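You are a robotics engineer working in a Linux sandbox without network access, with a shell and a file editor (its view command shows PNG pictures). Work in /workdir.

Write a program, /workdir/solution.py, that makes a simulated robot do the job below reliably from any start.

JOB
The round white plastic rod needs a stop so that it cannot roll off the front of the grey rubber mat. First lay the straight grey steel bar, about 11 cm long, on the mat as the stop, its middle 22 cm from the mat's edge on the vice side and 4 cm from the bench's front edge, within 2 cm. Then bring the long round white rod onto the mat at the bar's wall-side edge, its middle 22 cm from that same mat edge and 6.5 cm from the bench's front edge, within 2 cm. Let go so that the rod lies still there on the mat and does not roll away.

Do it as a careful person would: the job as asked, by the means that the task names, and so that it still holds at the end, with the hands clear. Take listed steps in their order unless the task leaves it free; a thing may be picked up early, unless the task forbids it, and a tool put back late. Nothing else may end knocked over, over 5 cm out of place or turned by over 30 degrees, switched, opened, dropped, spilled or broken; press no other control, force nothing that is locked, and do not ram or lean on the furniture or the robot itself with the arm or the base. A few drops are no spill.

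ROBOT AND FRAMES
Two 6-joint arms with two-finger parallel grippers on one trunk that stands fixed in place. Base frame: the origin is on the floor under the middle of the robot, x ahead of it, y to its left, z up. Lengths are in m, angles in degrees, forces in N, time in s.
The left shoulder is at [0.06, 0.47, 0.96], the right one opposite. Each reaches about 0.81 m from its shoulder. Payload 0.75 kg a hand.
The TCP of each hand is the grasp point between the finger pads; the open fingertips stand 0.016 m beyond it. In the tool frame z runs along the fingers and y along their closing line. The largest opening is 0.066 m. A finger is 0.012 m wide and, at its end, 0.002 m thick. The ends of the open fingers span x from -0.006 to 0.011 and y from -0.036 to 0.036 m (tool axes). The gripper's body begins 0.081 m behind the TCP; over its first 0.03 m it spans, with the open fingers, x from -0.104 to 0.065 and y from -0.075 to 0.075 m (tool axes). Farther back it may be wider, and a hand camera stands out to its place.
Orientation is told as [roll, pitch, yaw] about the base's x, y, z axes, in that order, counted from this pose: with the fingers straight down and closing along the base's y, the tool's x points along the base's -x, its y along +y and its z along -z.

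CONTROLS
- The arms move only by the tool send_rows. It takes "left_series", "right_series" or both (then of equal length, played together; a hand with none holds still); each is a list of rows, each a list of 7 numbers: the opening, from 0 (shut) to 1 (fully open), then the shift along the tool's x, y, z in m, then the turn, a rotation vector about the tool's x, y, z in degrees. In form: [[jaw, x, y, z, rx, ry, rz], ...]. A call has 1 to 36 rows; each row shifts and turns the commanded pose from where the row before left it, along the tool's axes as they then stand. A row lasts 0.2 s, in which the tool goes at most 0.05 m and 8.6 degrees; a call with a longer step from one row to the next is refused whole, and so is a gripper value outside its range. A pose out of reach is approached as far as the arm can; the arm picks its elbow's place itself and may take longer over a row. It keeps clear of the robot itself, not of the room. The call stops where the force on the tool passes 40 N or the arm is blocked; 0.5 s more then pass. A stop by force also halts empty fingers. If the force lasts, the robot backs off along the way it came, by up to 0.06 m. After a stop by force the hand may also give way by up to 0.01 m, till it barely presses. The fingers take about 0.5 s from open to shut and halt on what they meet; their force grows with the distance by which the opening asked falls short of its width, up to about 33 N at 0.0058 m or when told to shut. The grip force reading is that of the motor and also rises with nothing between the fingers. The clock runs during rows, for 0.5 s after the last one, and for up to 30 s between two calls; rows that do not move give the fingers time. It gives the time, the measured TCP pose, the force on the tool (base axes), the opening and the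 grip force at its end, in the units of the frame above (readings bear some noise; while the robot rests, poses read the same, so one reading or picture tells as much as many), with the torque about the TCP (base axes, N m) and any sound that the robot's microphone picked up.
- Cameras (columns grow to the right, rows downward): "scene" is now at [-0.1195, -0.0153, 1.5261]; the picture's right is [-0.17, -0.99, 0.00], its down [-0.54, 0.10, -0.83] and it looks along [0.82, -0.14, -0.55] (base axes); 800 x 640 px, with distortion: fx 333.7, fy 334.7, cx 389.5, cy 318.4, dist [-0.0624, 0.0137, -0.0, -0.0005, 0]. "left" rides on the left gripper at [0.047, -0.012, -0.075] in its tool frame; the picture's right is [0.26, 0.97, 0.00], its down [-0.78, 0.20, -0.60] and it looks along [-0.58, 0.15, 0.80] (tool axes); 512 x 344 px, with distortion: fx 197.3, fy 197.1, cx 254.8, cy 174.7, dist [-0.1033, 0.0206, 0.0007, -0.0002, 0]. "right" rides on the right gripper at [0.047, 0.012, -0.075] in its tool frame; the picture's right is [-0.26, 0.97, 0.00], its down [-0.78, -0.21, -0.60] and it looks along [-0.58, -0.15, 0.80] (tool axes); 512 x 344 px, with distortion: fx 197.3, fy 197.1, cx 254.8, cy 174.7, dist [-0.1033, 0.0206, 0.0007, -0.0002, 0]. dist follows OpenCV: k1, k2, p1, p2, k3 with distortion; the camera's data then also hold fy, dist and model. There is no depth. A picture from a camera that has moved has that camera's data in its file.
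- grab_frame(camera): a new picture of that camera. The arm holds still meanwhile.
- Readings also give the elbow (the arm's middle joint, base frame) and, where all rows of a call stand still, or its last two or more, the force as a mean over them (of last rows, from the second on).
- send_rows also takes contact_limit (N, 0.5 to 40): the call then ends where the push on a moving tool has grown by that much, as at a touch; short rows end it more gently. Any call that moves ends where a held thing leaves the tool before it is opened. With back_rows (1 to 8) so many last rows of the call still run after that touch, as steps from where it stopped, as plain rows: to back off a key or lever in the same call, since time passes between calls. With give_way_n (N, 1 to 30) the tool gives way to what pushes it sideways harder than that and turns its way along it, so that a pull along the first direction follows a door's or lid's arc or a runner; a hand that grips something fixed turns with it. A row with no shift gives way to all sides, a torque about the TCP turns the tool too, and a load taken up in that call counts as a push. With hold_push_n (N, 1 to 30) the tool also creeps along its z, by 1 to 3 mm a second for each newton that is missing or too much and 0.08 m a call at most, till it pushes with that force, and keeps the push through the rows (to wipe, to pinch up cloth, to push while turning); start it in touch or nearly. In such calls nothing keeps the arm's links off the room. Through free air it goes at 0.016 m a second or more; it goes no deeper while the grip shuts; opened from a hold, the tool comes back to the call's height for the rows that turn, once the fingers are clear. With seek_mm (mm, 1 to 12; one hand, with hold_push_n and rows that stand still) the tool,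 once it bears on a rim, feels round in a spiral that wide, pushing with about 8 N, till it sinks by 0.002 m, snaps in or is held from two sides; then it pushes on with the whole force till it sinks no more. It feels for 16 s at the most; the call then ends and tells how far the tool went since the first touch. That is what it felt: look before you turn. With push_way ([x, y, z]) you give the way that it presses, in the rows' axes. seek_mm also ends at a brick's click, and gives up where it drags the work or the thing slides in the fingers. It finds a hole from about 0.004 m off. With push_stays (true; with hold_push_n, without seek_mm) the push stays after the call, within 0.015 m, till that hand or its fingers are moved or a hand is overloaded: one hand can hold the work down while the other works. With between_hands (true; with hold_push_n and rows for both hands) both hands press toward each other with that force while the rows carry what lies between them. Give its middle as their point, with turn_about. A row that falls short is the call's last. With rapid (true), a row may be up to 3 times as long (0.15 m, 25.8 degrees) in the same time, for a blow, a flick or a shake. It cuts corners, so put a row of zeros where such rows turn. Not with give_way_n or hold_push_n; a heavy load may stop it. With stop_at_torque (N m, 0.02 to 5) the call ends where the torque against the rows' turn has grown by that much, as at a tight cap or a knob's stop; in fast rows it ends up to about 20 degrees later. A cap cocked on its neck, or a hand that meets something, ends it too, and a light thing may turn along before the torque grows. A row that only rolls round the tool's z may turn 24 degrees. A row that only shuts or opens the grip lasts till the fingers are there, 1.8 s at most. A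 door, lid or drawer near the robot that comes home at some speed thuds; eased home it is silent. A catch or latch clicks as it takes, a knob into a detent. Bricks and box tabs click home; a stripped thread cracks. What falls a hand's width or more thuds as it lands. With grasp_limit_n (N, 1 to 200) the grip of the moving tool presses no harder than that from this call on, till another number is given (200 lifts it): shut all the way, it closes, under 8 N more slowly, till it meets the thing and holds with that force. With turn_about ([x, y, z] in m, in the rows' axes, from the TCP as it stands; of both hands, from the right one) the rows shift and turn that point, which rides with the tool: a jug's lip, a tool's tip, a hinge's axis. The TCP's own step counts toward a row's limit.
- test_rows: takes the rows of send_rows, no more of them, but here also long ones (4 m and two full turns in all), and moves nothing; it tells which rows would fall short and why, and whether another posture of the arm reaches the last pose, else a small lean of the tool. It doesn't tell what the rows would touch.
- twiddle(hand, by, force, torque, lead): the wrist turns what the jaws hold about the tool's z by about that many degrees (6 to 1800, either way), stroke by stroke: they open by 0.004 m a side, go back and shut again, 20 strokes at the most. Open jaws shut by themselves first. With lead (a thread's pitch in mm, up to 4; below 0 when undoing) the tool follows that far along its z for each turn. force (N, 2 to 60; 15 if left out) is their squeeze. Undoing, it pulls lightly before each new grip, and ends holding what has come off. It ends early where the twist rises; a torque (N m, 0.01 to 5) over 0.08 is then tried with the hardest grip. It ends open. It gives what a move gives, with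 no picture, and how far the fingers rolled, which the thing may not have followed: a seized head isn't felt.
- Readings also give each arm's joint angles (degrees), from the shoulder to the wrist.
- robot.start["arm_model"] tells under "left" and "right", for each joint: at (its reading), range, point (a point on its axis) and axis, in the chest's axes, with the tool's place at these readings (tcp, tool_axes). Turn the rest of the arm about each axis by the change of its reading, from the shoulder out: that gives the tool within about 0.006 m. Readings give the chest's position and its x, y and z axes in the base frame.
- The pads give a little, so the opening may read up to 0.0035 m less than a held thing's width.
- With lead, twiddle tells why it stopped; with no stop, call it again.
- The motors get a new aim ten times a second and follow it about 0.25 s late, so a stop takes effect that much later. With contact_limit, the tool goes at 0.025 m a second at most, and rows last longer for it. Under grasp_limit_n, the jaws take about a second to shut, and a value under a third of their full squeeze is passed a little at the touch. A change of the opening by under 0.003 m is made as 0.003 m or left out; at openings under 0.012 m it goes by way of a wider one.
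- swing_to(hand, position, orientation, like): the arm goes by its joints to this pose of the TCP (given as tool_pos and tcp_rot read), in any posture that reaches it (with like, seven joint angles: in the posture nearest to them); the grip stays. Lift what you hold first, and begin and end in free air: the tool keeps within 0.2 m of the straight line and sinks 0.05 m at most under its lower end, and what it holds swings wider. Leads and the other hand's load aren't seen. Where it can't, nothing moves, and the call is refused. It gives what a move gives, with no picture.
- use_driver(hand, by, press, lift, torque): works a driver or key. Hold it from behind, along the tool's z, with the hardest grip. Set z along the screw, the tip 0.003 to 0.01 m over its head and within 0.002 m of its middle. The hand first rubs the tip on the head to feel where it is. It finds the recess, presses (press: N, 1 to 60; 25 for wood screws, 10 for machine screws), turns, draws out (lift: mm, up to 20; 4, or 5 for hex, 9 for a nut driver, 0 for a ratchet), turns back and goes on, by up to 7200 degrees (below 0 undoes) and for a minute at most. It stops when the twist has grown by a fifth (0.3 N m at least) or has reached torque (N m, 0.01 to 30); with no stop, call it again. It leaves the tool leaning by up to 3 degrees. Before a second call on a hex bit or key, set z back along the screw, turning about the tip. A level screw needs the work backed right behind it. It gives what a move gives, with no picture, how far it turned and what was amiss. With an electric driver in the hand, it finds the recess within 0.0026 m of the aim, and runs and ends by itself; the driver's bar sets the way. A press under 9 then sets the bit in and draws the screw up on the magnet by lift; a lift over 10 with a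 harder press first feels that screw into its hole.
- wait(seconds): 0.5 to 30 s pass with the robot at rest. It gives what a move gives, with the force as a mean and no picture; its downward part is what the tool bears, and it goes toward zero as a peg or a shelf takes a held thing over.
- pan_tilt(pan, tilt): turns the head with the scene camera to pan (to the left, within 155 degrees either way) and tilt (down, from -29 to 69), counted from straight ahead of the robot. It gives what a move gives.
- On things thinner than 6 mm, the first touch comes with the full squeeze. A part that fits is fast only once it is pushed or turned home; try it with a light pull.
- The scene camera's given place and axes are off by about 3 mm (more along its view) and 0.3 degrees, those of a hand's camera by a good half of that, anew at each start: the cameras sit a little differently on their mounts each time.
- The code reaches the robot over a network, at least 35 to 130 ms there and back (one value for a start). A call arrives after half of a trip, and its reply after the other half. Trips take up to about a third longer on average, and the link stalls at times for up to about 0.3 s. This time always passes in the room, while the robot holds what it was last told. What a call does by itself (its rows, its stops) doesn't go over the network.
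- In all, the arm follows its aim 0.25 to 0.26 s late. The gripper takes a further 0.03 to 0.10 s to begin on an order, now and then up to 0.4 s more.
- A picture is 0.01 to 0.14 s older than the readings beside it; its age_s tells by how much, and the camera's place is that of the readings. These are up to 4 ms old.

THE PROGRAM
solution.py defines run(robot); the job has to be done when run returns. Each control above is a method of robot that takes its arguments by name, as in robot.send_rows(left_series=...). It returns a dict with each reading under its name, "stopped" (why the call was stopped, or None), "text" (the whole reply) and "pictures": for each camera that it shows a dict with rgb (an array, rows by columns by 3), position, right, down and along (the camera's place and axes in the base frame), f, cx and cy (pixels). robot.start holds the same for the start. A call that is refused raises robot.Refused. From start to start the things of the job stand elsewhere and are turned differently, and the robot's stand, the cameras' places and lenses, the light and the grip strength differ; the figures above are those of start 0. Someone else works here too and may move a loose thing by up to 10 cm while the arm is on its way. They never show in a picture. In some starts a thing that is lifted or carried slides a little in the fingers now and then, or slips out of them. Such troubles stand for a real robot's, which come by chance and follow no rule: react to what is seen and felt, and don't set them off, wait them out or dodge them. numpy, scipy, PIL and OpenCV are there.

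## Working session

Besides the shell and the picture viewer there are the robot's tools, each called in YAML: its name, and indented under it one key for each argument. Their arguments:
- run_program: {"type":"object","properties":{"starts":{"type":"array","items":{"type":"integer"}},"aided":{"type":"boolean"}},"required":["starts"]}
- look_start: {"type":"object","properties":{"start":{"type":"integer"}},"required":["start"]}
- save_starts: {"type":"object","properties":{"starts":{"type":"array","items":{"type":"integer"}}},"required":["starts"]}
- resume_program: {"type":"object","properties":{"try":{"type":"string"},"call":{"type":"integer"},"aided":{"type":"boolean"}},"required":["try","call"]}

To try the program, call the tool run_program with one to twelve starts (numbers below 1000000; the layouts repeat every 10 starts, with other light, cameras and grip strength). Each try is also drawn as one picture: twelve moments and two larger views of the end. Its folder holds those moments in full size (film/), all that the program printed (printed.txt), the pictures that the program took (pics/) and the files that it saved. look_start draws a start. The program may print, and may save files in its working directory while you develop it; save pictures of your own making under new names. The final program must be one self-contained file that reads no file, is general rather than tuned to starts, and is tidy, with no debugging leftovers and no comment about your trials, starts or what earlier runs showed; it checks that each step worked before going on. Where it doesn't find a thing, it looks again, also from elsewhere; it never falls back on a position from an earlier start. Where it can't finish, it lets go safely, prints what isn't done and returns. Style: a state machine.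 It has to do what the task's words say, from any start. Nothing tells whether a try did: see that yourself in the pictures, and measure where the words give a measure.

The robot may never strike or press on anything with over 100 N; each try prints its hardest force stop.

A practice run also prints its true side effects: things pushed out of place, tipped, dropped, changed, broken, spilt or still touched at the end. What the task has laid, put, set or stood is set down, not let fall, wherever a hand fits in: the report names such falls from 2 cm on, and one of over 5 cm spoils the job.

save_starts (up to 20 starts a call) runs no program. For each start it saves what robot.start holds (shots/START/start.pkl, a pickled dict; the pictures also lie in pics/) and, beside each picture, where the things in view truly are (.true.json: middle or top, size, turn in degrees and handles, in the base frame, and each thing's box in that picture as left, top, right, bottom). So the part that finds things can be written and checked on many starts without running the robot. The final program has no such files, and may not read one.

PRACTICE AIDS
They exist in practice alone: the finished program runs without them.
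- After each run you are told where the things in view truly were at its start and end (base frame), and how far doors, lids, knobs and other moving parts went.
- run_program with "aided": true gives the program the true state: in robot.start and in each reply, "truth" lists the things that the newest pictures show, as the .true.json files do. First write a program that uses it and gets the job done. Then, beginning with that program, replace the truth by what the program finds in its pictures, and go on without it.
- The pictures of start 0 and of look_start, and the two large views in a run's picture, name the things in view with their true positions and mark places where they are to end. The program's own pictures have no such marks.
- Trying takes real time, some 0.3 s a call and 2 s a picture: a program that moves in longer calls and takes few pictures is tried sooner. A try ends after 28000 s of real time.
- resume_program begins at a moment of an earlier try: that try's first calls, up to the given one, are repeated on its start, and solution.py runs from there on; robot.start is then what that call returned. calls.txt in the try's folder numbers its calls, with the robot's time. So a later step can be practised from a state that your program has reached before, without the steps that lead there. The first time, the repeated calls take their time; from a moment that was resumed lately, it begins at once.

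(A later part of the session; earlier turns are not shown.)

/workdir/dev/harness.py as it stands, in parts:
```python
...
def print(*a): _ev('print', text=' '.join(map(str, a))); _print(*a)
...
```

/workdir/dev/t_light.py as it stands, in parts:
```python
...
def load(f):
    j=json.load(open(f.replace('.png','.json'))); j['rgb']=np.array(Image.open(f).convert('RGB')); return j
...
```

```bash
cd /workdir && python dev/rep.py runs/029_start97 m 95 165 2>&1 | cut -c1-220 | head -90; python - <<'E'
import pickle,numpy as np
L=pickle.load(open('runs/029_start97/log.pkl','rb'))
for i in list(range(103,114))+list(range(126,137))+list(range(149,162)):
    n,k,o=L[i]
    if 'left_tool_pos' in o: print(i,n,np.round(np.array(o['left_tool_pos'])*1e3,1),o['left_tcp_rot'],o['left_contact_force'],o['left_joint angles'],o['left_grip_width'])
E
```

```text
95   survey [ -1.3  -8.0] | bar [ 42.8 -217.7] -90.9 s1.37 | rod [ 34.5 141.3] -90.4 s1.76
95 PLAN
95   >> white rod left off 0.00 lean 0 tilt 0 0 to [ 0.065 -0.215]
95 APPROACH
96     l free [ 33.2 133.4 230.0] err [  0.1   0.1   0.0  -0.0  -0.3  -0.1] w65.8 Fz 8.9 
97     l free [ 32.2 148.9 105.6] err [ -1.1   0.6  -0.4  -0.1   0.2  -0.2] w65.8 Fz 6.6 
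98   fit rod 0.75 [  8.2   2.8   1.1  -0.6   0.0  -0.0] at [ 30.4 141.5] -89.3 
100     l free [ 29.6 142.4  55.1] err [ -0.8   0.9  -0.9  -0.1   0.3   0.1] w23.9 Fz 7.7 
101   fit rod 0.74 [ -1.4  -0.1  -0.7  -0.6   1.1  -0.0] at [ 30.5 140.1] -90.0 
102     l free [ 29.4 142.1  54.4] err [ -1.1   0.6  -1.6  -0.1   0.4   0.2] w23.9 Fz 6.9 
103   fit rod 0.74 [ -2.6  -0.4   0.1  -0.8   0.4   0.0] at [ 30.9 138.8] -89.9 
103 GRASP
104     l free [ 30.3 140.9  33.5] err [ -0.6  -0.6  -0.5   0.1   0.2  -0.4] w23.9 Fz 6.8 
105     l STEP [ 31.1 141.4  29.9] err [  0.2  -0.1  -0.6   0.1   0.2  -0.3] w23.9 Fz 6.9 
106     l STEP [ 30.8 141.4  26.1] err [ -0.1  -0.1  -1.4   0.1   0.3  -0.0] w23.9 Fz 8.0 
107     l STEP [ 30.2 141.3  23.7] err [ -0.7  -0.2  -0.8   0.1   0.0  -0.0] w23.9 Fz 5.9 
108     l STEP [ 31.0 141.3  20.1] err [  0.1  -0.2  -1.4   0.1   0.0   0.1] w23.9 Fz 6.8 
109     l STEP [ 31.0 141.2  17.3] err [  0.1  -0.3  -1.2   0.1   0.0   0.1] w23.9 Fz 7.6 
110     l STEP [ 31.4 141.4  16.0] err [  0.5  -0.1   0.5   0.1  -0.1  -0.0] w24.2 Fz 16.6 
111     l STEP [ 31.8 141.6  15.8] err [  0.9   0.1   3.3   0.1  -0.3  -0.0] w24.8 Fz 28.0 
112     l STEP [ 31.5 141.4  16.0] err [  0.6  -0.1   6.5   0.1  -0.3   0.1] w24.5 Fz 4.6 
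112   >> GRASP: the left arm was stopped: stopped in row 3 (left hand): the force on the tool passed its limit at 41 N (the readings are from after the stop); the commanded pose is now the measured one
112 RECOVER
113     l free [ 35.5 141.7  49.0] err [  4.0   0.3   3.0   0.0  -1.2  -0.0] w23.9 Fz -10.3 
113 STOW
114     l free [ 35.4 141.4 232.0] err [ -0.1  -0.3   2.0   0.0  -0.8  -0.1] w23.9 Fz -10.2 
115     l free [ 29.3 149.8 260.8] err [ -0.7  -0.1   0.8   0.2  -0.6   0.1] w65.8 Fz -11.4 
116 SURVEY
118   survey [ -1.3  -8.0] | bar [ 42.8 -217.7] -91.2 s1.37 | rod [ 34.4 141.2] -90.4 s1.76
118 PLAN
118   >> white rod left off 0.00 lean 0 tilt 0 0 to [ 0.065 -0.215]
118 APPROACH
119     l free [ 34.3 134.2 230.3] err [  1.2   1.0   0.3  -0.1  -0.1   0.2] w65.8 Fz 8.8 
120     l free [ 33.2 148.3 115.5] err [ -0.0   0.1  -2.5   0.0   0.5   0.2] w65.8 Fz 6.7 
121   fit rod 0.75 [  9.1   2.9   1.2  -0.7   0.0   0.0] at [ 30.2 142.4] -89.2 
123     l free [ 31.7 141.3  55.1] err [  1.5  -1.1  -0.9   0.2   0.3   0.2] w23.8 Fz 7.9 
124   fit rod 0.72 [ -8.2  -0.8  -0.2  -2.4  -1.2   0.0] at [ 31.1 134.1] -89.5 
125     l free [ 31.1 142.4  55.0] err [  0.0   0.0  -1.0  -0.0   0.1   0.3] w23.8 Fz 1.8 
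126   fit rod 0.72 [ -7.1   0.2  -0.2  -1.6  -0.9  -0.1] at [ 30.9 135.3] -89.6 
126 GRASP
127     l free [ 29.5 142.4  34.2] err [ -1.4   0.0   0.2  -0.0   0.1   0.0] w23.8 Fz 7.4 
128     l STEP [ 30.4 142.6  31.0] err [ -0.5   0.2  -0.2  -0.0   0.1  -0.1] w23.8 Fz 7.0 
129     l STEP [ 30.3 142.7  27.3] err [ -0.6   0.3  -0.9  -0.0   0.2  -0.1] w23.8 Fz 7.2 
130     l STEP [ 30.2 142.6  24.9] err [ -0.7   0.2  -0.3  -0.0   0.1  -0.1] w23.8 Fz 7.0 
131     l STEP [ 30.1 142.5  21.6] err [ -0.8   0.1  -0.6  -0.0   0.1  -0.1] w23.8 Fz 7.6 
132     l STEP [ 30.4 142.6  17.9] err [ -0.5   0.2  -1.3  -0.0   0.1  -0.1] w23.8 Fz 7.4 
133     l STEP [ 30.7 142.6  16.1] err [ -0.2   0.2  -0.1   0.0   0.0  -0.1] w23.9 Fz 13.5 
134     l STEP [ 31.5 142.9  15.7] err [  0.6   0.5   2.5   0.0  -0.2  -0.1] w24.6 Fz 28.5 
135     l STEP [ 31.1 142.8  15.8] err [  0.2   0.4   5.6   0.0  -0.2  -0.1] w24.2 Fz 4.6 
135   >> GRASP: the left arm was stopped: stopped in row 3 (left hand): the force on the tool passed its limit at 42 N (the readings are from after the stop); the commanded pose is now the measured one
135 RECOVER
136     l free [ 32.4 142.7  48.8] err [  1.3  -0.1   3.0   0.1  -0.7  -0.0] w23.8 Fz -9.2 
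136 STOW
137     l free [ 31.6 142.6 230.3] err [ -0.8  -0.1   0.3   0.0  -0.7  -0.0] w23.8 Fz -10.8 
138     l free [ 29.6 150.5 261.2] err [ -0.4   0.6   1.2   0.0  -0.1  -0.0] w66.0 Fz -10.9 
139 SURVEY
141   survey [ -1.3  -8.0] | bar [ 42.7 -217.8] -91.0 s1.38 | rod [ 34.4 141.3] -90.6 s1.75
141 PLAN
141   >> white rod left off 0.00 lean 0 tilt 0 0 to [ 0.065 -0.215]
141 APPROACH
142     l free [ 32.9 133.8 229.5] err [ -0.2   0.5  -0.5  -0.1   0.1   0.1] w66.0 Fz 8.4 
143     l free [ 33.2 147.8 127.8] err [ -0.0  -0.5  -2.2  -0.1   0.1   0.1] w66.0 Fz 7.1 
144   fit rod 0.75 [  9.3   2.9   1.4  -1.0   0.4   0.0] at [ 30.3 142.7] -89.1 
146     l free [ 30.1 141.8  53.8] err [ -0.2  -0.9  -2.2  -0.1   0.3  -0.4] w24.1 Fz 7.6 
147   fit rod 0.73 [ -9.5  -0.5  -0.5  -2.6  -1.9  -0.0] at [ 31.0 133.2] -89.7 
148     l free [ 30.7 142.0  54.5] err [ -0.2  -0.7  -1.5   0.0   0.0  -0.0] w24.1 Fz -8.3 
149   fit rod 0.74 [ -6.2   0.0  -0.1  -1.6  -0.5  -0.0] at [ 30.9 136.5] -89.8 
149 GRASP
150     l free [ 30.9 142.6  33.3] err [  0.0  -0.1  -0.7   0.0   0.0   0.1] w24.1 Fz 7.5 
151     l STEP [ 30.9 142.4  30.1] err [  0.0  -0.3  -0.2   0.0   0.0   0.1] w24.1 Fz 8.1 
152     l STEP [ 30.7 142.4  26.8] err [ -0.2  -0.3  -0.5   0.0   0.0   0.0] w24.1 Fz 6.8 
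153     l STEP [ 32.0 142.7  23.5] err [  1.1   0.0  -0.8   0.0   0.0   0.0] w24.1 Fz 8.0 
154     l STEP [ 31.6 142.7  22.0] err [  0.7   0.0   0.7   0.0   0.0   0.0] w24.1 Fz 5.9 
155     l STEP [ 31.7 142.8  17.4] err [  0.8   0.1  -0.9   0.0   0.0   0.0] w24.1 Fz 7.3 
156     l STEP [ 32.0 143.0  15.9] err [  1.1   0.3   0.6   0.0  -0.1   0.0] w24.2 Fz 14.5 
157     l STEP [ 32.5 143.1  15.7] err [  1.6   0.4   3.4   0.1  -0.4  -0.1] w25.0 Fz 27.7 
158     l STEP [ 32.7 143.1  15.9] err [  1.8   0.4   6.6   0.3  -0.6  -0.1] w25.4 Fz 35.8 
160 CARRY
161     l free [ 30.9 142.7  42.9] err [ -1.0  -0.3  -0.1  -0.1   0.4  -0.1] w6.7 Fz -10.7 
162     l free [ 76.8 142.5  41.9] err [  0.4  -0.2  -1.1   0.1   0.2   0.3] w6.7 Fz -0.4 
163     l free [ 76.3  81.7  42.2] err [  0.3  -1.6  -0.8   0.2   0.0   0.2] w6.7 Fz -2.4 
164     l free [ 75.2  24.7  42.5] err [ -0.4   0.8  -0.5  -0.0   0.2   0.0] w6.7 Fz -3.1 
165     l free [ 75.5 -35.9  41.8] err [  0.3  -0.3  -1.2   0.1   0.2   0.0] w6.7 Fz -2.9 
calls 216 time 304.1
104 send_rows [280.3 460.9 913.5] [-0.2, 0.1, -90.3] [0.3, 1.5, 6.8] [2.5, -18.5, 0.0, 138.5, -0.2, 60.1, -87.8] 0.0239
105 send_rows [281.1 461.4 909.9] [-0.2, 0.1, -90.2] [1.5, -1.5, 6.9] [2.4, -17.9, 0.0, 138.8, -0.2, 59.3, -87.8] 0.0239
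106 send_rows [280.8 461.4 906.1] [-0.3, 0.1, -89.9] [1.2, 0.1, 8.0] [2.3, -17.4, 0.0, 139.2, -0.2, 58.5, -87.5] 0.0239
107 send_rows [280.2 461.3 903.7] [0.0, 0.1, -89.9] [4.9, -1.3, 5.9] [2.3, -17.4, 0.0, 139.8, -0.1, 57.6, -87.5] 0.0239
108 send_rows [281.  461.3 900.1] [0.0, 0.1, -89.8] [1.1, -1.4, 6.8] [2.3, -16.8, 0.0, 140.1, -0.1, 56.7, -87.5] 0.0239
109 send_rows [281.  461.2 897.3] [0.0, 0.1, -89.8] [2.0, -1.0, 7.6] [2.3, -16.5, 0.0, 140.4, -0.1, 56.1, -87.5] 0.0239
110 send_rows [281.4 461.4 896. ] [0.1, 0.1, -89.9] [-0.3, 0.2, 16.6] [2.3, -16.3, 0.0, 140.5, -0.2, 55.6, -87.5] 0.0242
111 send_rows [281.8 461.6 895.8] [0.3, 0.1, -89.9] [0.9, 1.0, 28.0] [2.3, -16.3, 0.0, 140.6, -0.2, 55.4, -87.5] 0.0248
112 send_rows [281.5 461.4 896. ] [0.3, 0.1, -89.8] [-1.2, -1.6, 4.6] [2.3, -16.4, 0.0, 140.6, -0.2, 55.4, -87.4] 0.0245
113 send_rows [285.5 461.7 929. ] [1.5, 0.1, -89.8] [0.5, 0.0, -10.3] [2.3, -20.3, 0.0, 136.7, -0.2, 62.1, -87.5] 0.0239
127 send_rows [279.5 462.4 914.2] [-0.1, 0.0, -89.6] [1.5, 0.5, 7.4] [1.9, -18.8, 0.0, 138.6, 0.0, 60.3, -87.7] 0.0238
128 send_rows [280.4 462.6 911. ] [-0.1, 0.0, -89.7] [0.8, -1.3, 7.0] [1.9, -18.2, 0.0, 138.9, 0.0, 59.4, -87.8] 0.0238
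129 send_rows [280.3 462.7 907.3] [-0.2, 0.0, -89.7] [1.8, 0.6, 7.2] [1.9, -17.7, 0.0, 139.3, 0.0, 58.6, -87.8] 0.0238
130 send_rows [280.2 462.6 904.9] [-0.1, 0.0, -89.7] [0.8, 0.3, 7.0] [1.9, -17.5, 0.0, 139.6, 0.0, 58.0, -87.8] 0.0238
131 send_rows [280.1 462.5 901.6] [-0.1, 0.0, -89.7] [0.8, 0.8, 7.6] [1.9, -17.0, 0.0, 140.0, 0.0, 57.2, -87.8] 0.0238
132 send_rows [280.4 462.6 897.9] [-0.1, 0.0, -89.7] [0.7, 0.0, 7.4] [1.9, -16.6, 0.0, 140.4, 0.0, 56.3, -87.8] 0.0238
133 send_rows [280.7 462.6 896.1] [0.0, 0.0, -89.7] [-0.9, -0.3, 13.5] [1.9, -16.3, 0.0, 140.6, 0.0, 55.7, -87.8] 0.0239
134 send_rows [281.5 462.9 895.7] [0.2, 0.0, -89.7] [-1.9, 1.3, 28.5] [1.9, -16.3, 0.0, 140.6, -0.1, 55.5, -87.8] 0.0246
135 send_rows [281.1 462.8 895.8] [0.2, 0.0, -89.7] [-1.5, -1.1, 4.6] [1.9, -16.4, 0.0, 140.7, -0.1, 55.5, -87.8] 0.0242
136 send_rows [282.4 462.7 928.8] [0.9, 0.1, -89.7] [-0.5, -1.1, -9.2] [2.0, -20.5, 0.0, 136.9, -0.2, 62.7, -87.7] 0.0238
150 send_rows [280.9 462.6 913.3] [0.0, 0.0, -89.7] [1.0, -1.4, 7.5] [2.0, -18.5, 0.0, 138.6, 0.0, 59.9, -87.8] 0.0241
151 send_rows [280.9 462.4 910.1] [0.0, 0.0, -89.7] [1.9, 0.8, 8.1] [1.9, -18.2, 0.0, 139.0, 0.0, 59.1, -87.8] 0.0241
152 send_rows [280.7 462.4 906.8] [0.0, 0.0, -89.8] [0.7, 0.7, 6.8] [1.9, -17.7, 0.0, 139.4, 0.0, 58.4, -87.8] 0.0241
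153 send_rows [282.  462.7 903.5] [0.0, 0.0, -89.8] [1.1, 1.7, 8.0] [2.0, -17.1, 0.0, 139.6, 0.0, 57.5, -87.8] 0.0241
154 send_rows [281.6 462.7 902. ] [0.0, 0.0, -89.8] [3.0, -2.4, 5.9] [2.0, -16.9, 0.0, 139.7, 0.0, 57.2, -87.8] 0.0241
155 send_rows [281.7 462.8 897.4] [0.0, 0.0, -89.8] [1.2, 0.3, 7.3] [1.9, -16.3, 0.0, 140.2, -0.1, 56.0, -87.9] 0.0241
156 send_rows [282.  463.  895.9] [0.1, 0.0, -89.8] [2.9, -0.9, 14.5] [1.8, -16.1, 0.0, 140.4, -0.1, 55.6, -87.9] 0.0242
157 send_rows [282.5 463.1 895.7] [0.4, 0.1, -89.9] [2.6, 2.4, 27.7] [1.9, -16.2, 0.0, 140.5, -0.2, 55.3, -87.9] 0.025
158 send_rows [282.7 463.1 895.9] [0.6, 0.3, -89.9] [1.9, 4.0, 35.8] [2.1, -16.3, 0.0, 140.6, -0.4, 55.1, -87.7] 0.0254
159 send_rows [282.2 463.  895.7] [0.4, 0.4, -89.9] [-0.4, 0.9, 5.3] [2.3, -16.3, 0.0, 140.6, -0.6, 55.3, -87.3] 0.0246
160 send_rows [281.9 463.  895.7] [0.4, 0.4, -90.0] [-0.3, -1.9, 4.5] [2.2, -16.3, 0.0, 140.6, -0.6, 55.4, -87.5] 0.0067
161 send_rows [280.9 462.7 922.9] [0.0, 0.3, -90.1] [0.3, -2.4, -10.7] [2.1, -19.6, 0.0, 137.4, -0.3, 62.2, -87.8] 0.0067
```

```bash
cd /workdir && cat > dev/t_touch.py <<'E'
import sys,pickle,glob,numpy as np
seqs=[]
for f in sorted(sum([glob.glob('runs/%s_start*'%a) for a in sys.argv[1:]],[])):
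    try: E=pickle.load(open(f+'/ev.pkl','rb'))
    except Exception: continue
    cur=None;prev=None;st=''
    for e in E:
        if e['kind']=='state': st=e['name']
        if e['kind']!='move': continue
        if not e['free']:
            if cur is None: cur=[prev]; seqs.append((f,st,cur))
            cur.append(e)
        else: cur=None
        prev=e
for f,st,s in seqs:
    if st=='fetch': continue
    print(f[-7:],st[:5],s[0]['side'][0],'F0 %5.1f'%s[0]['F'][2],' '.join('(%.1f %.1f %.0f)'%((b['err'][2])*1e3,(a['p1'][2]-b['p1'][2])*1e3,b['F'][2]) for a,b in list(zip(s,s[1:]))[-5:]), 'maxfree', max([b['F'][2] for a,b in zip(s,s[1:]) if a['p1'][2]-b['p1'][2]>0.002]+[-99]))
E
python dev/t_touch.py 029
```

```text
start90 grasp l F0   5.9 (0.6 2.7 4) (0.2 3.4 2) (0.4 2.8 5) (2.3 1.1 9) (5.2 0.1 10) maxfree 6.0
start90 set_d l F0   2.8 (1.0 0.6 1) (-0.6 4.6 1) (1.0 1.4 2) (3.7 0.3 1) (6.5 0.2 11) maxfree 1.4
start90 grasp r F0   0.0 (0.4 2.6 4) (3.0 0.4 6) (3.7 2.3 12) (6.7 0.0 8) maxfree 12.0
start90 set_d r F0  -5.6 (0.8 5.6 -1) (1.8 2.0 3) (2.6 2.2 3) (4.6 1.0 10) (6.8 0.8 14) maxfree 4.1
start90 grasp r F0   5.6 (-1.4 4.4 6) (-0.3 1.9 13) (2.7 0.0 5) (5.7 0.0 13) maxfree 6.1
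start90 set_d r F0  -1.7 (0.3 3.9 7) (0.7 2.6 7) (1.0 2.7 9) (3.9 0.1 12) (6.3 0.6 15) maxfree 9.4
start90 snug r F0   5.4 (-2.4 4.2 0) (-0.8 1.4 5) (-0.9 3.1 4) (1.1 1.0 13) (4.0 0.1 20) maxfree 6.9
start91 grasp l F0   4.5 (0.8 2.1 6) (-0.9 4.7 7) (0.2 1.9 6) (2.5 0.7 18) (5.2 0.3 23) maxfree 6.6
start91 set_d l F0   2.0 (-0.7 3.7 1) (-1.4 3.7 0) (-0.3 1.9 1) (2.2 0.5 8) (5.1 0.1 13) maxfree 1.0
start91 grasp l F0   7.1 (-1.3 2.7 7) (-1.7 3.4 6) (0.8 0.5 16) (3.6 0.2 24) (6.3 0.3 33) maxfree 7.4
start91 set_d l F0  -4.2 (-2.5 5.4 5) (-1.5 2.0 2) (0.7 0.8 6) (3.3 0.4 9) (6.2 0.1 14) maxfree 5.4
start91 snug l F0  -0.4 (-1.7 4.4 1) (-0.5 1.8 3) (0.0 2.5 13) (3.0 0.0 7) (5.8 0.2 17) maxfree 13.4
start92 grasp l F0   7.1 (-0.8 3.2 7) (-0.9 3.1 6) (0.2 1.9 10) (3.1 0.1 17) (6.1 0.0 20) maxfree 7.4
start92 set_d l F0  -2.8 (-0.2 4.1 2) (-2.2 5.0 1) (0.3 0.5 -3) (3.0 0.3 12) (6.0 0.0 15) maxfree 1.8
start92 grasp l F0   6.8 (-0.3 2.9 6) (-0.7 3.4 6) (-0.5 2.8 7) (2.5 0.0 10) (5.4 0.1 17) maxfree 6.9
start92 set_d l F0  -5.1 (0.1 4.7 2) (1.3 1.8 -1) (1.7 2.6 2) (1.5 3.2 8) (4.5 0.0 2) maxfree 8.0
start92 grasp l F0   7.1 (0.5 3.5 7) (0.2 3.3 6) (-0.2 3.4 8) (2.6 0.2 17) (5.3 0.3 25) maxfree 8.3
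start92 set_d l F0   1.6 (-2.3 5.0 3) (-0.7 1.4 5) (0.1 2.2 13) (3.1 0.0 14) (6.1 0.0 18) maxfree 13.0
start92 snug l F0   6.3 (-0.9 2.7 5) (-1.1 3.2 4) (-0.5 2.4 4) (2.3 0.2 15) (5.2 0.1 16) maxfree 5.4
start93 grasp l F0   7.3 (-0.8 3.5 5) (0.0 2.2 7) (0.5 2.5 8) (3.0 0.5 16) (5.9 0.1 20) maxfree 8.2
start93 grasp l F0   6.8 (-0.1 2.6 6) (-0.5 3.4 6) (-0.2 2.7 10) (2.4 0.4 16) (5.2 0.2 20) maxfree 10.2
start93 set_d l F0   2.8 (-0.6 4.5 3) (-0.2 2.6 2) (1.5 1.3 4) (2.6 1.9 11) (5.4 0.2 15) maxfree 2.8
start93 grasp l F0   6.6 (0.0 2.6 7) (-0.5 3.5 8) (0.8 1.7 11) (3.6 0.2 22) (6.2 0.4 32) maxfree 7.8
start93 set_d l F0  -0.4 (0.8 2.8 6) (1.0 2.8 4) (0.8 3.2 6) (3.4 0.4 8) (6.3 0.1 18) maxfree 6.3
start93 snug l F0   6.6 (0.2 3.1 6) (0.3 2.9 6) (0.6 2.7 6) (3.1 0.5 13) (6.1 0.0 11) maxfree 6.9
start94 grasp l F0  -1.9 (-0.4 3.4 5) (-1.6 4.2 3) (0.2 1.2 4) (3.0 0.2 11) (5.9 0.1 17) maxfree 5.7
start94 set_d l F0 -10.7 (-1.0 4.4 -3) (2.0 0.0 -1) (0.9 4.1 1) (3.7 0.2 3) (6.9 -0.2 4) maxfree 2.5
start94 grasp r F0   6.9 (-2.7 0.1 -0) (0.0 0.3 4) (-0.2 3.2 5) (2.9 -0.1 12) (5.8 0.1 18) maxfree 7.3
start94 set_d r F0 -13.0 (-0.1 4.2 3) (-1.2 4.1 3) (0.7 1.1 6) (1.7 2.0 6) (4.4 0.3 4) maxfree 5.5
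start94 grasp l F0   5.7 (-0.2 1.6 6) (-0.8 3.6 6) (1.0 1.2 8) (3.9 0.1 17) (6.9 0.0 20) maxfree 5.8
start94 set_d l F0   1.9 (-0.8 6.1 3) (-1.3 3.5 6) (-0.3 2.0 3) (2.0 0.7 11) (5.0 0.0 12) maxfree 5.8
start94 grasp r F0   5.9 (-0.2 0.4 3) (-2.3 5.1 5) (-1.4 2.1 0) (1.9 -0.3 2) (4.7 0.2 14) maxfree 6.1
start94 set_d r F0  -0.7 (0.2 3.4 6) (1.2 2.0 6) (0.9 3.3 6) (1.8 2.1 7) (4.0 0.8 10) maxfree 6.6
start94 snug r F0   6.8 (-1.6 3.3 6) (1.1 0.3 5) (0.2 3.9 6) (3.0 0.2 12) (5.6 0.4 17) maxfree 6.4
start95 grasp l F0   6.9 (-0.9 3.3 6) (-0.7 2.8 6) (-1.3 3.6 5) (1.7 0.0 14) (4.6 0.1 19) maxfree 6.5
start95 grasp l F0   5.8 (-0.5 3.4 3) (-0.3 2.8 6) (0.1 2.6 4) (2.1 1.0 13) (5.1 0.0 19) maxfree 6.1
start95 set_d l F0  -5.5 (-1.8 5.0 1) (-1.3 2.5 4) (0.5 1.2 10) (3.4 0.1 15) (6.4 0.0 16) maxfree 4.0
start95 grasp l F0   5.9 (-1.0 1.3 6) (1.3 0.7 6) (-0.4 4.7 6) (2.1 0.5 10) (5.1 0.0 17) maxfree 5.6
start95 set_d l F0  -4.4 (0.6 1.0 -0) (1.2 2.4 2) (0.0 4.2 2) (2.6 0.4 11) (5.6 0.0 11) maxfree 2.3
start95 grasp l F0   6.7 (-1.0 3.1 6) (-0.7 2.7 7) (-0.8 3.1 7) (2.0 0.2 18) (5.1 -0.1 26) maxfree 7.3
start95 set_d l F0   2.4 (-2.9 7.0 -0) (-0.1 0.2 5) (2.1 0.8 4) (3.3 1.8 13) (6.2 0.1 18) maxfree 1.5
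start95 snug l F0   4.9 (0.9 2.8 6) (-0.8 4.7 5) (0.3 1.9 5) (3.0 0.3 11) (5.8 0.2 17) maxfree 6.2
start96 grasp l F0   6.9 (0.8 0.2 5) (-1.5 5.3 4) (1.2 0.3 5) (1.7 2.5 6) (4.6 0.1 9) maxfree 6.5
start96 grasp r F0   5.6 (0.0 3.4 6) (1.4 1.6 6) (0.3 4.1 8) (3.1 0.2 12) (6.1 0.0 14) maxfree 8.1
start96 set_d r F0  -6.5 (-0.7 3.7 2) (-0.8 3.1 1) (1.3 0.9 1) (3.3 1.0 9) (6.3 0.0 12) maxfree 2.8
start96 grasp l F0   6.8 (0.4 2.5 6) (0.5 2.9 6) (0.4 3.1 7) (3.3 0.1 9) (6.2 0.1 15) maxfree 6.6
start96 set_d l F0  -2.7 (1.0 0.9 5) (0.6 3.4 6) (1.1 2.5 6) (3.4 0.7 14) (6.4 0.0 14) maxfree 6.5
start96 grasp r F0   5.4 (0.4 1.4 6) (-0.5 3.9 6) (-0.6 3.1 6) (1.5 0.9 9) (4.3 0.2 15) maxfree 6.5
start96 set_d r F0   6.4 (-0.2 1.4 6) (-1.5 4.3 6) (-0.3 1.8 4) (1.9 0.8 13) (4.9 0.0 16) maxfree 5.8
start96 snug r F0   5.5 (-0.2 3.0 6) (0.1 2.7 5) (-0.1 3.2 6) (2.3 0.6 3) (5.1 0.2 13) maxfree 6.2
start97 grasp l F0   7.3 (0.9 3.1 7) (0.8 3.1 7) (1.0 2.8 8) (3.7 0.3 19) (6.4 0.3 28) maxfree 7.6
start97 set_d l F0  -5.6 (-0.9 4.8 2) (0.0 2.1 1) (0.4 2.6 7) (3.2 0.2 10) (6.1 0.1 17) maxfree 7.3
start97 grasp l F0   6.2 (0.8 2.0 5) (-0.1 3.9 7) (-0.1 3.0 4) (2.8 0.1 12) (5.6 0.2 19) maxfree 7.1
start97 set_d l F0  -3.9 (0.9 2.7 2) (0.3 3.6 2) (0.7 2.6 2) (1.6 2.1 8) (4.6 0.0 11) maxfree 7.9
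start97 grasp l F0   6.8 (-1.4 3.6 7) (-1.2 2.8 8) (0.5 1.3 17) (3.3 0.2 28) (6.5 -0.2 5) maxfree 8.0
start97 grasp l F0   7.4 (-0.6 3.3 8) (-1.3 3.7 7) (-0.1 1.8 14) (2.5 0.4 28) (5.6 -0.1 5) maxfree 7.6
start97 grasp l F0   7.5 (0.7 1.5 6) (-0.9 4.6 7) (0.6 1.5 14) (3.4 0.2 28) (6.6 -0.2 36) maxfree 8.1
start97 set_d l F0   4.4 (-0.1 3.1 5) (-0.5 3.4 3) (0.5 2.0 9) (3.4 0.1 14) (6.4 0.0 19) maxfree 8.6
start97 snug l F0   0.1 (0.8 2.8 7) (-0.1 3.9 5) (0.4 2.5 6) (2.6 0.8 10) (5.4 0.2 16) maxfree 7.0
start98 grasp l F0   5.9 (0.1 2.8 6) (-0.7 3.8 6) (0.5 1.8 7) (3.5 0.0 11) (6.4 0.1 15) maxfree 5.9
start98 grasp l F0   5.9 (-0.7 3.7 5) (-1.8 4.1 2) (0.5 0.7 6) (1.4 2.1 8) (4.3 0.1 14) maxfree 8.5
start98 set_d l F0  -5.5 (-1.7 4.5 2) (-1.6 2.9 2) (0.3 1.1 2) (1.3 2.0 3) (4.0 0.3 2) maxfree 2.9
start98 grasp r F0   6.7 (-0.6 3.5 7) (-1.2 3.6 8) (0.4 1.4 11) (3.3 0.1 15) (6.3 0.0 17) maxfree 7.6
start98 set_d r F0  -9.3 (2.6 3.0 3) (1.4 4.2 2) (1.6 2.8 2) (2.6 2.0 5) (4.7 0.9 8) maxfree 4.6
start98 grasp l F0   5.6 (-2.2 5.2 6) (-0.5 1.3 6) (0.5 2.0 8) (3.5 0.0 9) (6.4 0.1 17) maxfree 8.0
start98 set_d l F0   1.2 (-2.6 5.2 -0) (-1.6 2.0 5) (-0.2 1.6 6) (2.6 0.2 12) (5.8 -0.2 16) maxfree 6.1
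start98 grasp r F0   6.1 (-3.3 5.0 -0) (-2.7 2.4 12) (0.3 0.0 12) (3.3 0.0 18) (6.3 0.0 20) maxfree 11.7
start98 set_d r F0  -0.6 (1.1 3.2 6) (0.4 3.7 6) (1.7 1.7 7) (2.8 1.9 9) (5.6 0.2 14) maxfree 6.5
start98 snug r F0   6.7 (0.2 4.5 6) (-0.2 3.4 6) (-0.6 3.4 3) (2.0 0.4 9) (4.3 0.7 16) maxfree 6.5
start99 grasp l F0   6.5 (-0.8 3.8 4) (0.8 1.4 6) (0.5 3.3 7) (3.1 0.4 8) (6.3 -0.2 11) maxfree 6.9
start99 grasp l F0   3.3 (1.7 1.3 6) (0.7 4.0 6) (0.4 3.3 7) (3.4 0.0 10) (6.3 0.1 14) maxfree 7.4
start99 set_d l F0   2.8 (1.9 3.1 3) (0.7 4.2 3) (0.2 3.5 2) (0.9 2.3 5) (4.1 -0.2 -2) maxfree 5.1
start99 grasp r F0   4.9 (2.5 2.8 6) (0.5 5.0 7) (-0.6 4.1 0) (2.5 -0.1 5) (5.5 0.0 9) maxfree 6.6
start99 recov r F0   0.0 (2.3 0.7 -2) (2.2 3.1 -2) (4.4 0.8 -8) maxfree -1.7
start99 grasp r F0   6.1 (-0.8 4.2 4) (-1.1 3.3 4) (-0.1 2.0 4) (2.3 0.6 8) (5.3 0.0 8) maxfree 5.1
start99 set_d r F0  -1.5 (0.8 3.0 3) (1.1 2.7 2) (2.0 2.1 4) (3.9 1.1 8) (6.6 0.3 13) maxfree 4.5
start99 grasp r F0   5.7 (1.1 3.1 5) (-1.4 5.5 6) (0.2 1.4 2) (3.2 0.0 2) (6.1 0.1 13) maxfree 6.3
start99 set_d r F0  -3.9 (0.3 2.8 6) (0.9 2.4 4) (1.0 2.9 6) (3.3 0.7 6) (6.3 0.0 8) maxfree 6.6
start99 snug r F0   5.0 (-1.2 4.7 6) (-0.5 2.3 5) (-0.7 3.2 6) (1.2 1.1 13) (4.2 0.0 14) maxfree 7.4
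```

```bash
cd /workdir && cat >> dev/t_touch.py <<'E'
print('----')
n=0;peak=[];peak2=[]
for f,st,s in seqs:
    if st=='fetch': continue
    zs=[e['p1'][2] for e in s]; F=[e['F'][2] for e in s]
    peak.append(max(F)); hit=None
    for k in range(1,len(s)):
        if F[k]>16 and zs[k-1]-zs[k]<0.001: hit=k;break
    peak2.append(max(F[:hit+1]) if hit else max(F))
    if hit and hit<len(s)-1:
        n+=1
        if zs[hit]-min(zs[hit:])>0.0005: print('EARLY',f,st,F[hit],(zs[hit]-min(zs[hit:]))*1e3)
print(len(seqs),n,np.percentile(peak,[50,90,99,100]),np.percentile(peak2,[50,90,99,100]))
E
python dev/t_touch.py 015 016 017 018 019 020 021 023 024 025 026 027 028 029 | sed -n '/^----/,$p'
```

```text
----
364 30 [14.4   19.55  29.445 35.8  ] [14.4   18.8   25.775 28.5  ]
```

```bash
cd /workdir && cat src/a_head.py src/e_plan.py
```

```text
"""Lay the steel bar on the rubber mat as a stop, then lay the white rod behind it.

The head camera finds the bench's front edge, the mat, the vice and the two things. A hand camera
guides each grasp and the rod's last millimetres. Where no arm reaches both a thing and its goal,
the thing is laid down midway and taken anew from there, if need be by the other arm.

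Bench coordinates: u runs from the front edge to the wall, v from the mat's edge to the vice.
"""
from dataclasses import dataclass, replace
from enum import Enum, auto
from itertools import product
from operator import attrgetter

import cv2
import numpy as np
from scipy.spatial.transform import Rotation

BENCH_Z = 0.880
MAT_Z = 0.888
UP = np.array([0.0, 0.0, 1.0])


@dataclass(frozen=True)
class Thing:
    name: str
    length: float
    width: float
    height: float
    goal: tuple


BAR = Thing("steel bar", 0.115, 0.025, 0.019, (0.043, -0.216))
ROD = Thing("white rod", 0.152, 0.008, 0.008, (0.065, -0.215))

# The gripper, in tool axes.
FULL_OPENING = 0.066
TIP = 0.016
FINGER_WEDGE = np.array([(-0.006, 0, TIP), (0.006, 0, TIP), (-0.006, 0.002, TIP), (0.006, 0.002, TIP),
                         (-0.021, 0, -0.055), (0.021, 0, -0.055), (-0.021, 0.033, -0.055), (0.021, 0.033, -0.055)])
FINGER_ROOT = np.array([(x, y, z) for x, z in ((0.015, -0.033), (0.025, -0.041), (0.028, -0.066), (-0.020, -0.066))
                        for y in (0.002, 0.040)] + [(0.028, 0.075, -0.066), (-0.020, 0.075, -0.066)])
HAND_BODY = np.array([(x, y, z) for x in (-0.030, 0.030) for y in (-0.075, 0.075) for z in (-0.079, -0.125)])
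HAND_CAMERA = np.array([(x, y, z) for x in (0.030, 0.065) for y in (-0.028, 0.028) for z in (-0.062, -0.111)])
HAND_BRACKET = np.array([(x, y, z) for x in (-0.104, 0.0) for y in (-0.028, 0.028) for z in (-0.081, -0.150)])


def other_than(thing):
    return ROD if thing is BAR else BAR


def heading(angle):
    """Level unit vector at this angle from the base's x."""
    return np.stack([np.cos(angle), np.sin(angle), np.zeros_like(angle)], -1)


def line_turn(angle):
    """The smallest turn that does to a line what a turn by this angle does."""
    return (angle + np.pi / 2) % np.pi - np.pi / 2


def turn_about_up(angle):
    return Rotation.from_rotvec(UP * angle).as_matrix()


def box_corners(low, high):
    return np.array([(x, y, z) for x in (low[0], high[0]) for y in (low[1], high[1]) for z in (low[2], high[2])])


def between_corners(corners, steps=4):
    """Evenly spaced points on the lines between all corners of a convex solid."""
    share = np.linspace(0, 1, steps + 1)[:, None, None, None]
    return (corners[:, None] * share + corners[None] * (1 - share)).reshape(-1, 3)


@dataclass(frozen=True)
class Place:
    """Where a thing is: its middle, the angle of its length, and how well a picture bears that out."""
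    middle: np.ndarray
    angle: float
    score: float = 0.0

    @property
    def axis(self):
        return heading(self.angle)

    @property
    def across(self):
        return heading(self.angle + np.pi / 2)

    def corners(self, thing):
        half = np.array([thing.length, thing.width, thing.height]) / 2
        return self.middle + box_corners(-half, half) @ turn_about_up(self.angle).T




# ---------------------------------------------------------------- planning

# The u at which things are carried past the bar's place.
LANE = 0.079

# A bar that slips may stray as it lands, so it is kept this far from the rod, which would roll off the bench.
BERTH = 0.035


@dataclass(frozen=True)
class Grip:
    """How a hand holds a thing: leaning and off its middle toward the arm's own side, and tilted across it."""
    side: str
    lean: float
    offset: float
    tilt: float

    def facing(self, place):
        """The same place, with its axis pointing to the arm's own side."""
        own = SIGN[self.side] * np.pi / 2
        return replace(place, angle=own + line_turn(place.angle - own))

    def pose(self, thing, place):
        """The fingers around the thing, with their tips on the surface that it lies on."""
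        axes = (turn_about_up(place.angle + np.pi) @ FINGERS_DOWN
                @ Rotation.from_euler("XY", [self.tilt, -self.lean]).as_matrix())
        below = thing.height / 2 - 0.006 * abs(np.sin(self.lean)) - thing.width / 2 * abs(np.sin(self.tilt))
        tips = place.middle + (self.offset - below * np.tan(self.lean)) * place.axis - below * UP
        return Pose(tips - TIP * axes[:, 2], axes)

    def reach(self, thing):
        return REACH_WITH_BAR if thing is BAR else REACH

    @property
    def awkwardness(self):
        return (np.degrees(self.lean) / 25) ** 4 + (self.offset / 0.05) ** 2 + (np.degrees(self.tilt) / 6) ** 2

    @property
    def is_steep(self):
        return abs(self.tilt) > np.radians(12)

    def can_lift(self, thing):
        """A steep grip, or one at the heavy bar's end, is only good for drawing the thing along the bench."""
        return not self.is_steep and (thing is ROD or self.offset == 0)


class Hook(Grip):
    """The shut fingertips behind a thing's far edge. They may tilt much more than a grip, and so reach farther."""

    def pose(self, thing, place):
        axes = super().pose(thing, place).axes
        beyond = (thing.width / 2 + 0.007) * place.across * np.sign(place.across @ axes[:, 2])
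        tips = place.middle + self.offset * place.axis + beyond + thing.height / 2 * UP
        return Pose(tips - TIP * axes[:, 2], axes)

    def reach(self, thing):
        return REACH

    @property
    def awkwardness(self):
        return (np.degrees(self.lean) / 25) ** 2 + (self.offset / 0.03) ** 2 + (np.degrees(self.tilt) / 30) ** 2


@dataclass(frozen=True)
class Station:
    """A place with, for each arm and each hold, the easiest grip there, its strain and whether it can lift."""
    place: Place
    grips: tuple
    strains: np.ndarray
    lifts: np.ndarray


@dataclass(frozen=True)
class Move:
    """One carry by one arm."""
    cost: float
    pick: Grip
    put: Grip
    source: Place
    target: Place


class Planner:
    """Chooses the arm and its grip, and places to grip anew or change hands where one grip cannot do it all."""
    EACH_MOVE = 5.0
    FINGER_ROOM = 0.005
    LEANS = np.radians(np.r_[-20:12:4, 12:41:2])
    TILTS = np.radians([0, -3, 3, -6, 6, -10, 10, -14, 14, -18, 18, -22, 22, -26, 26])

    def __init__(self, obstacles, arms, thing, places):
        self.obstacles, self.bench, self.arms, self.thing = obstacles, obstacles.bench, arms, thing
        self.neighbour = places[other_than(thing)]
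        self.holds = list(product(SIGN, self.LEANS, (0.0, 0.02, 0.04) if thing is ROD else (0.0, 0.035)))
        wrist = box_corners((-0.035, -0.035, -0.125), (0.035, 0.035, -0.230))
        fingers = finger_parts(FINGER_WEDGE, thing.width + 2 * self.FINGER_ROOM)
        parts = [between_corners(part, 5) for part in fingers]
        parts += [between_corners(part, 2) for part in (HAND_BODY, HAND_CAMERA, HAND_BRACKET, wrist)]
        self.hand = np.unique(np.vstack(parts).round(4), axis=0)

    def gap(self, place):
        """The free space between the thing, lying here, and the other one."""
        if self.neighbour is None:
            return np.inf
        lines = [p.middle[:2] + np.linspace(-0.5, 0.5, 80)[:, None] * (t.length - t.width / 2) * p.axis[:2]
                 for t, p in ((self.thing, place), (other_than(self.thing), self.neighbour))]
        return np.linalg.norm(lines[0][:, None] - lines[1], axis=-1).min() - (BAR.width + ROD.width) / 2

    def hazard(self, place):
        return (max(BERTH - self.gap(place), 0) / 0.006) ** 2 if self.thing is BAR else 0.0

    def clearance(self, arm, pose):
        """The least distance of the hand and the forearm from the obstacles."""
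        forearm = np.linspace(pose.wrist, arm.elbow_for(pose), 20)
        return min(self.obstacles.clearance(pose.points(self.hand)), self.obstacles.clearance(forearm) - FOREARM_RADIUS)

    def strain(self, grip, place, bound=np.inf):
        """How awkward a grip is: far from upright, at the mat's edge, at the end of the reach or near an obstacle."""
        strain = grip.awkwardness
        if strain >= bound:
            return np.inf
        arm, pose = self.arms[grip.side], grip.pose(self.thing, grip.facing(place))
        middle, tips = self.bench.coordinates(np.array([place.middle, pose.points(TIP * UP)]))[:, 1]
        stretch = arm.stretch(pose)
        spare = grip.reach(self.thing) - stretch
        too_heavy = self.thing is BAR and grip.can_lift(BAR) and stretch > arm.lifting_reach
        strain += 4 * (tips * np.sign(middle) < 0.015) + (max(0.02 - spare, 0) / 0.008) ** 2 + 20 * too_heavy
        if strain >= bound or not 0 < spare < 0.37:
            return np.inf
        clearance = self.clearance(arm, pose)
        return strain + (max(0.02 - clearance, 0) / 0.006) ** 2 if clearance > -0.003 else np.inf

    def easiest(self, grips, place):
        """The least strain among these grips, and the grip that has it or None."""
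        least, easiest = np.inf, None
        for grip in grips:
            strain = self.strain(grip, place, least)
            if strain < least:
                least, easiest = strain, grip
        return least, easiest

    def station(self, place, most_tilt):
        tilts = self.TILTS[np.abs(self.TILTS) <= np.radians(most_tilt)]
        strains, grips = zip(*(self.easiest([Grip(*hold, tilt) for tilt in tilts], place) for hold in self.holds))
        lifts = [grip is not None and grip.can_lift(self.thing) for grip in grips]
        return Station(place, grips, np.array(strains) + self.hazard(place) / 2, np.array(lifts))

    def carry(self, start, end, may_draw=False):
        """The best carry by one arm. The thing stays level only if the hold is the same at both ends."""
        costs = self.EACH_MOVE + start.strains + end.strains + np.where(start.lifts, 0, 1 if may_draw else np.inf)
        best = np.argmin(costs)
        return Move(costs[best], start.grips[best], end.grips[best], start.place, end.place)

    def first_move(self, source, goal):
        """The first carry of the easiest way from the source to the goal in up to three carries, or None."""
        start, stations = self.station(source, 26), [self.station(goal, 6)]
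        if self.carry(start, stations[0]).cost > 2 * self.EACH_MOVE + self.hazard(source) / 2:
            stations += [self.station(place, 10) for place in self.midway_places(source)]
        costs = np.array([[self.carry(a, b).cost for b in stations] for a in stations])
        costs[0, 0] = 0
        to_go = np.min(costs + costs[:, 0], 1)
        moves = [self.carry(start, station, self.may_draw(source, station.place)) for station in stations]
        totals = to_go + [move.cost for move in moves]
        if not np.isfinite(totals.min()):
            return self.fetch(source) if self.thing is BAR else None
        best = moves[np.argmin(totals)]
        return replace(best, source=best.pick.facing(best.source), target=best.put.facing(best.target))

    def fetch(self, source):
        """The move that hooks the bar and draws it toward the front edge, or None."""
        target = replace(source, middle=source.middle - 0.05 * heading(self.bench.angle))
        if self.gap(target) < 0.03 or self.bench.coordinates(target.middle)[0] < LANE:
            return None
        tilts = np.radians(np.r_[-52:-20:3, 22:53:3])
        hooks = [Hook(*hook) for hook in product(SIGN, self.LEANS, (0.0, -0.02, 0.02, 0.035), tilts)]
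        hooks = [hook for hook in hooks if np.isfinite(self.strain(hook, source))]
        costs = [self.strain(hook, source) + self.strain(hook, target) for hook in hooks]
        if not np.isfinite(costs).any():
            return None
        hook = hooks[np.argmin(costs)]
        return Move(min(costs), hook, hook, hook.facing(source), hook.facing(target))

    def midway_places(self, source):
        """Places where the thing lies flat, wholly on the wood or mostly on the mat, with room for the fingers."""
        on_wood = self.thing.length / 2 + 0.012
        vs = np.r_[on_wood + 0.03, on_wood, -0.025 - np.arange(5) * 0.025]
        for u, v in product(0.034 + np.arange(6) * 0.012, vs):
            place = self.bench.place(self.thing, u, v)
            if np.linalg.norm(place.middle - source.middle) > 0.02 and self.gap(place) > 0.016:
                yield place

    def route(self, source, target):
        """The places that the carried thing passes: across into a free lane, along it, and on to the target.

        A bar from far back first lines up with the passage between the grinder's disc and the vice's plate.
        """
        (u, v, _), (to_u, to_v, _) = self.bench.coordinates(np.array([source.middle, target.middle]))
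        if self.thing is BAR:
            lane, passage = np.clip(u, to_u, max(to_u, LANE)), self.obstacles.vice - BAR.length / 2 - 0.03
            stops = [(u, passage), (lane, passage)] if u > 0.14 and v > 0 else [(lane, v)]
            stops += [(lane, max(to_v, min(v, past))) for past in (0.0, -0.07)] + [(to_u, to_v)]
        else:
            stops = [(max(to_u, LANE), v), (max(to_u, LANE), to_v), (to_u, to_v)]
        return [replace(self.bench.place(self.thing, *stop), angle=target.angle) for stop in stops]

    def detour(self, grip, place):
        """A place on the route, moved toward the wall while the hazard falls by more than the strain rises."""
        while self.hazard(place):
            further = replace(place, middle=place.middle + 0.003 * heading(self.bench.angle))
            here, there = (self.hazard(spot) + self.strain(grip, spot) for spot in (place, further))
            if there >= here:
                break
            place = further
        return place

    def may_draw(self, source, target):
        """Whether the route goes neither up onto the mat nor across the other thing."""
        ends = [source] + self.route(source, target)
        passed = [replace(b, middle=middle)
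                  for a, b in zip(ends, ends[1:]) for middle in np.linspace(a.middle, b.middle, 6)]
        return target.middle[2] < source.middle[2] + 0.004 and all(self.gap(place) > 0.004 for place in passed)
```

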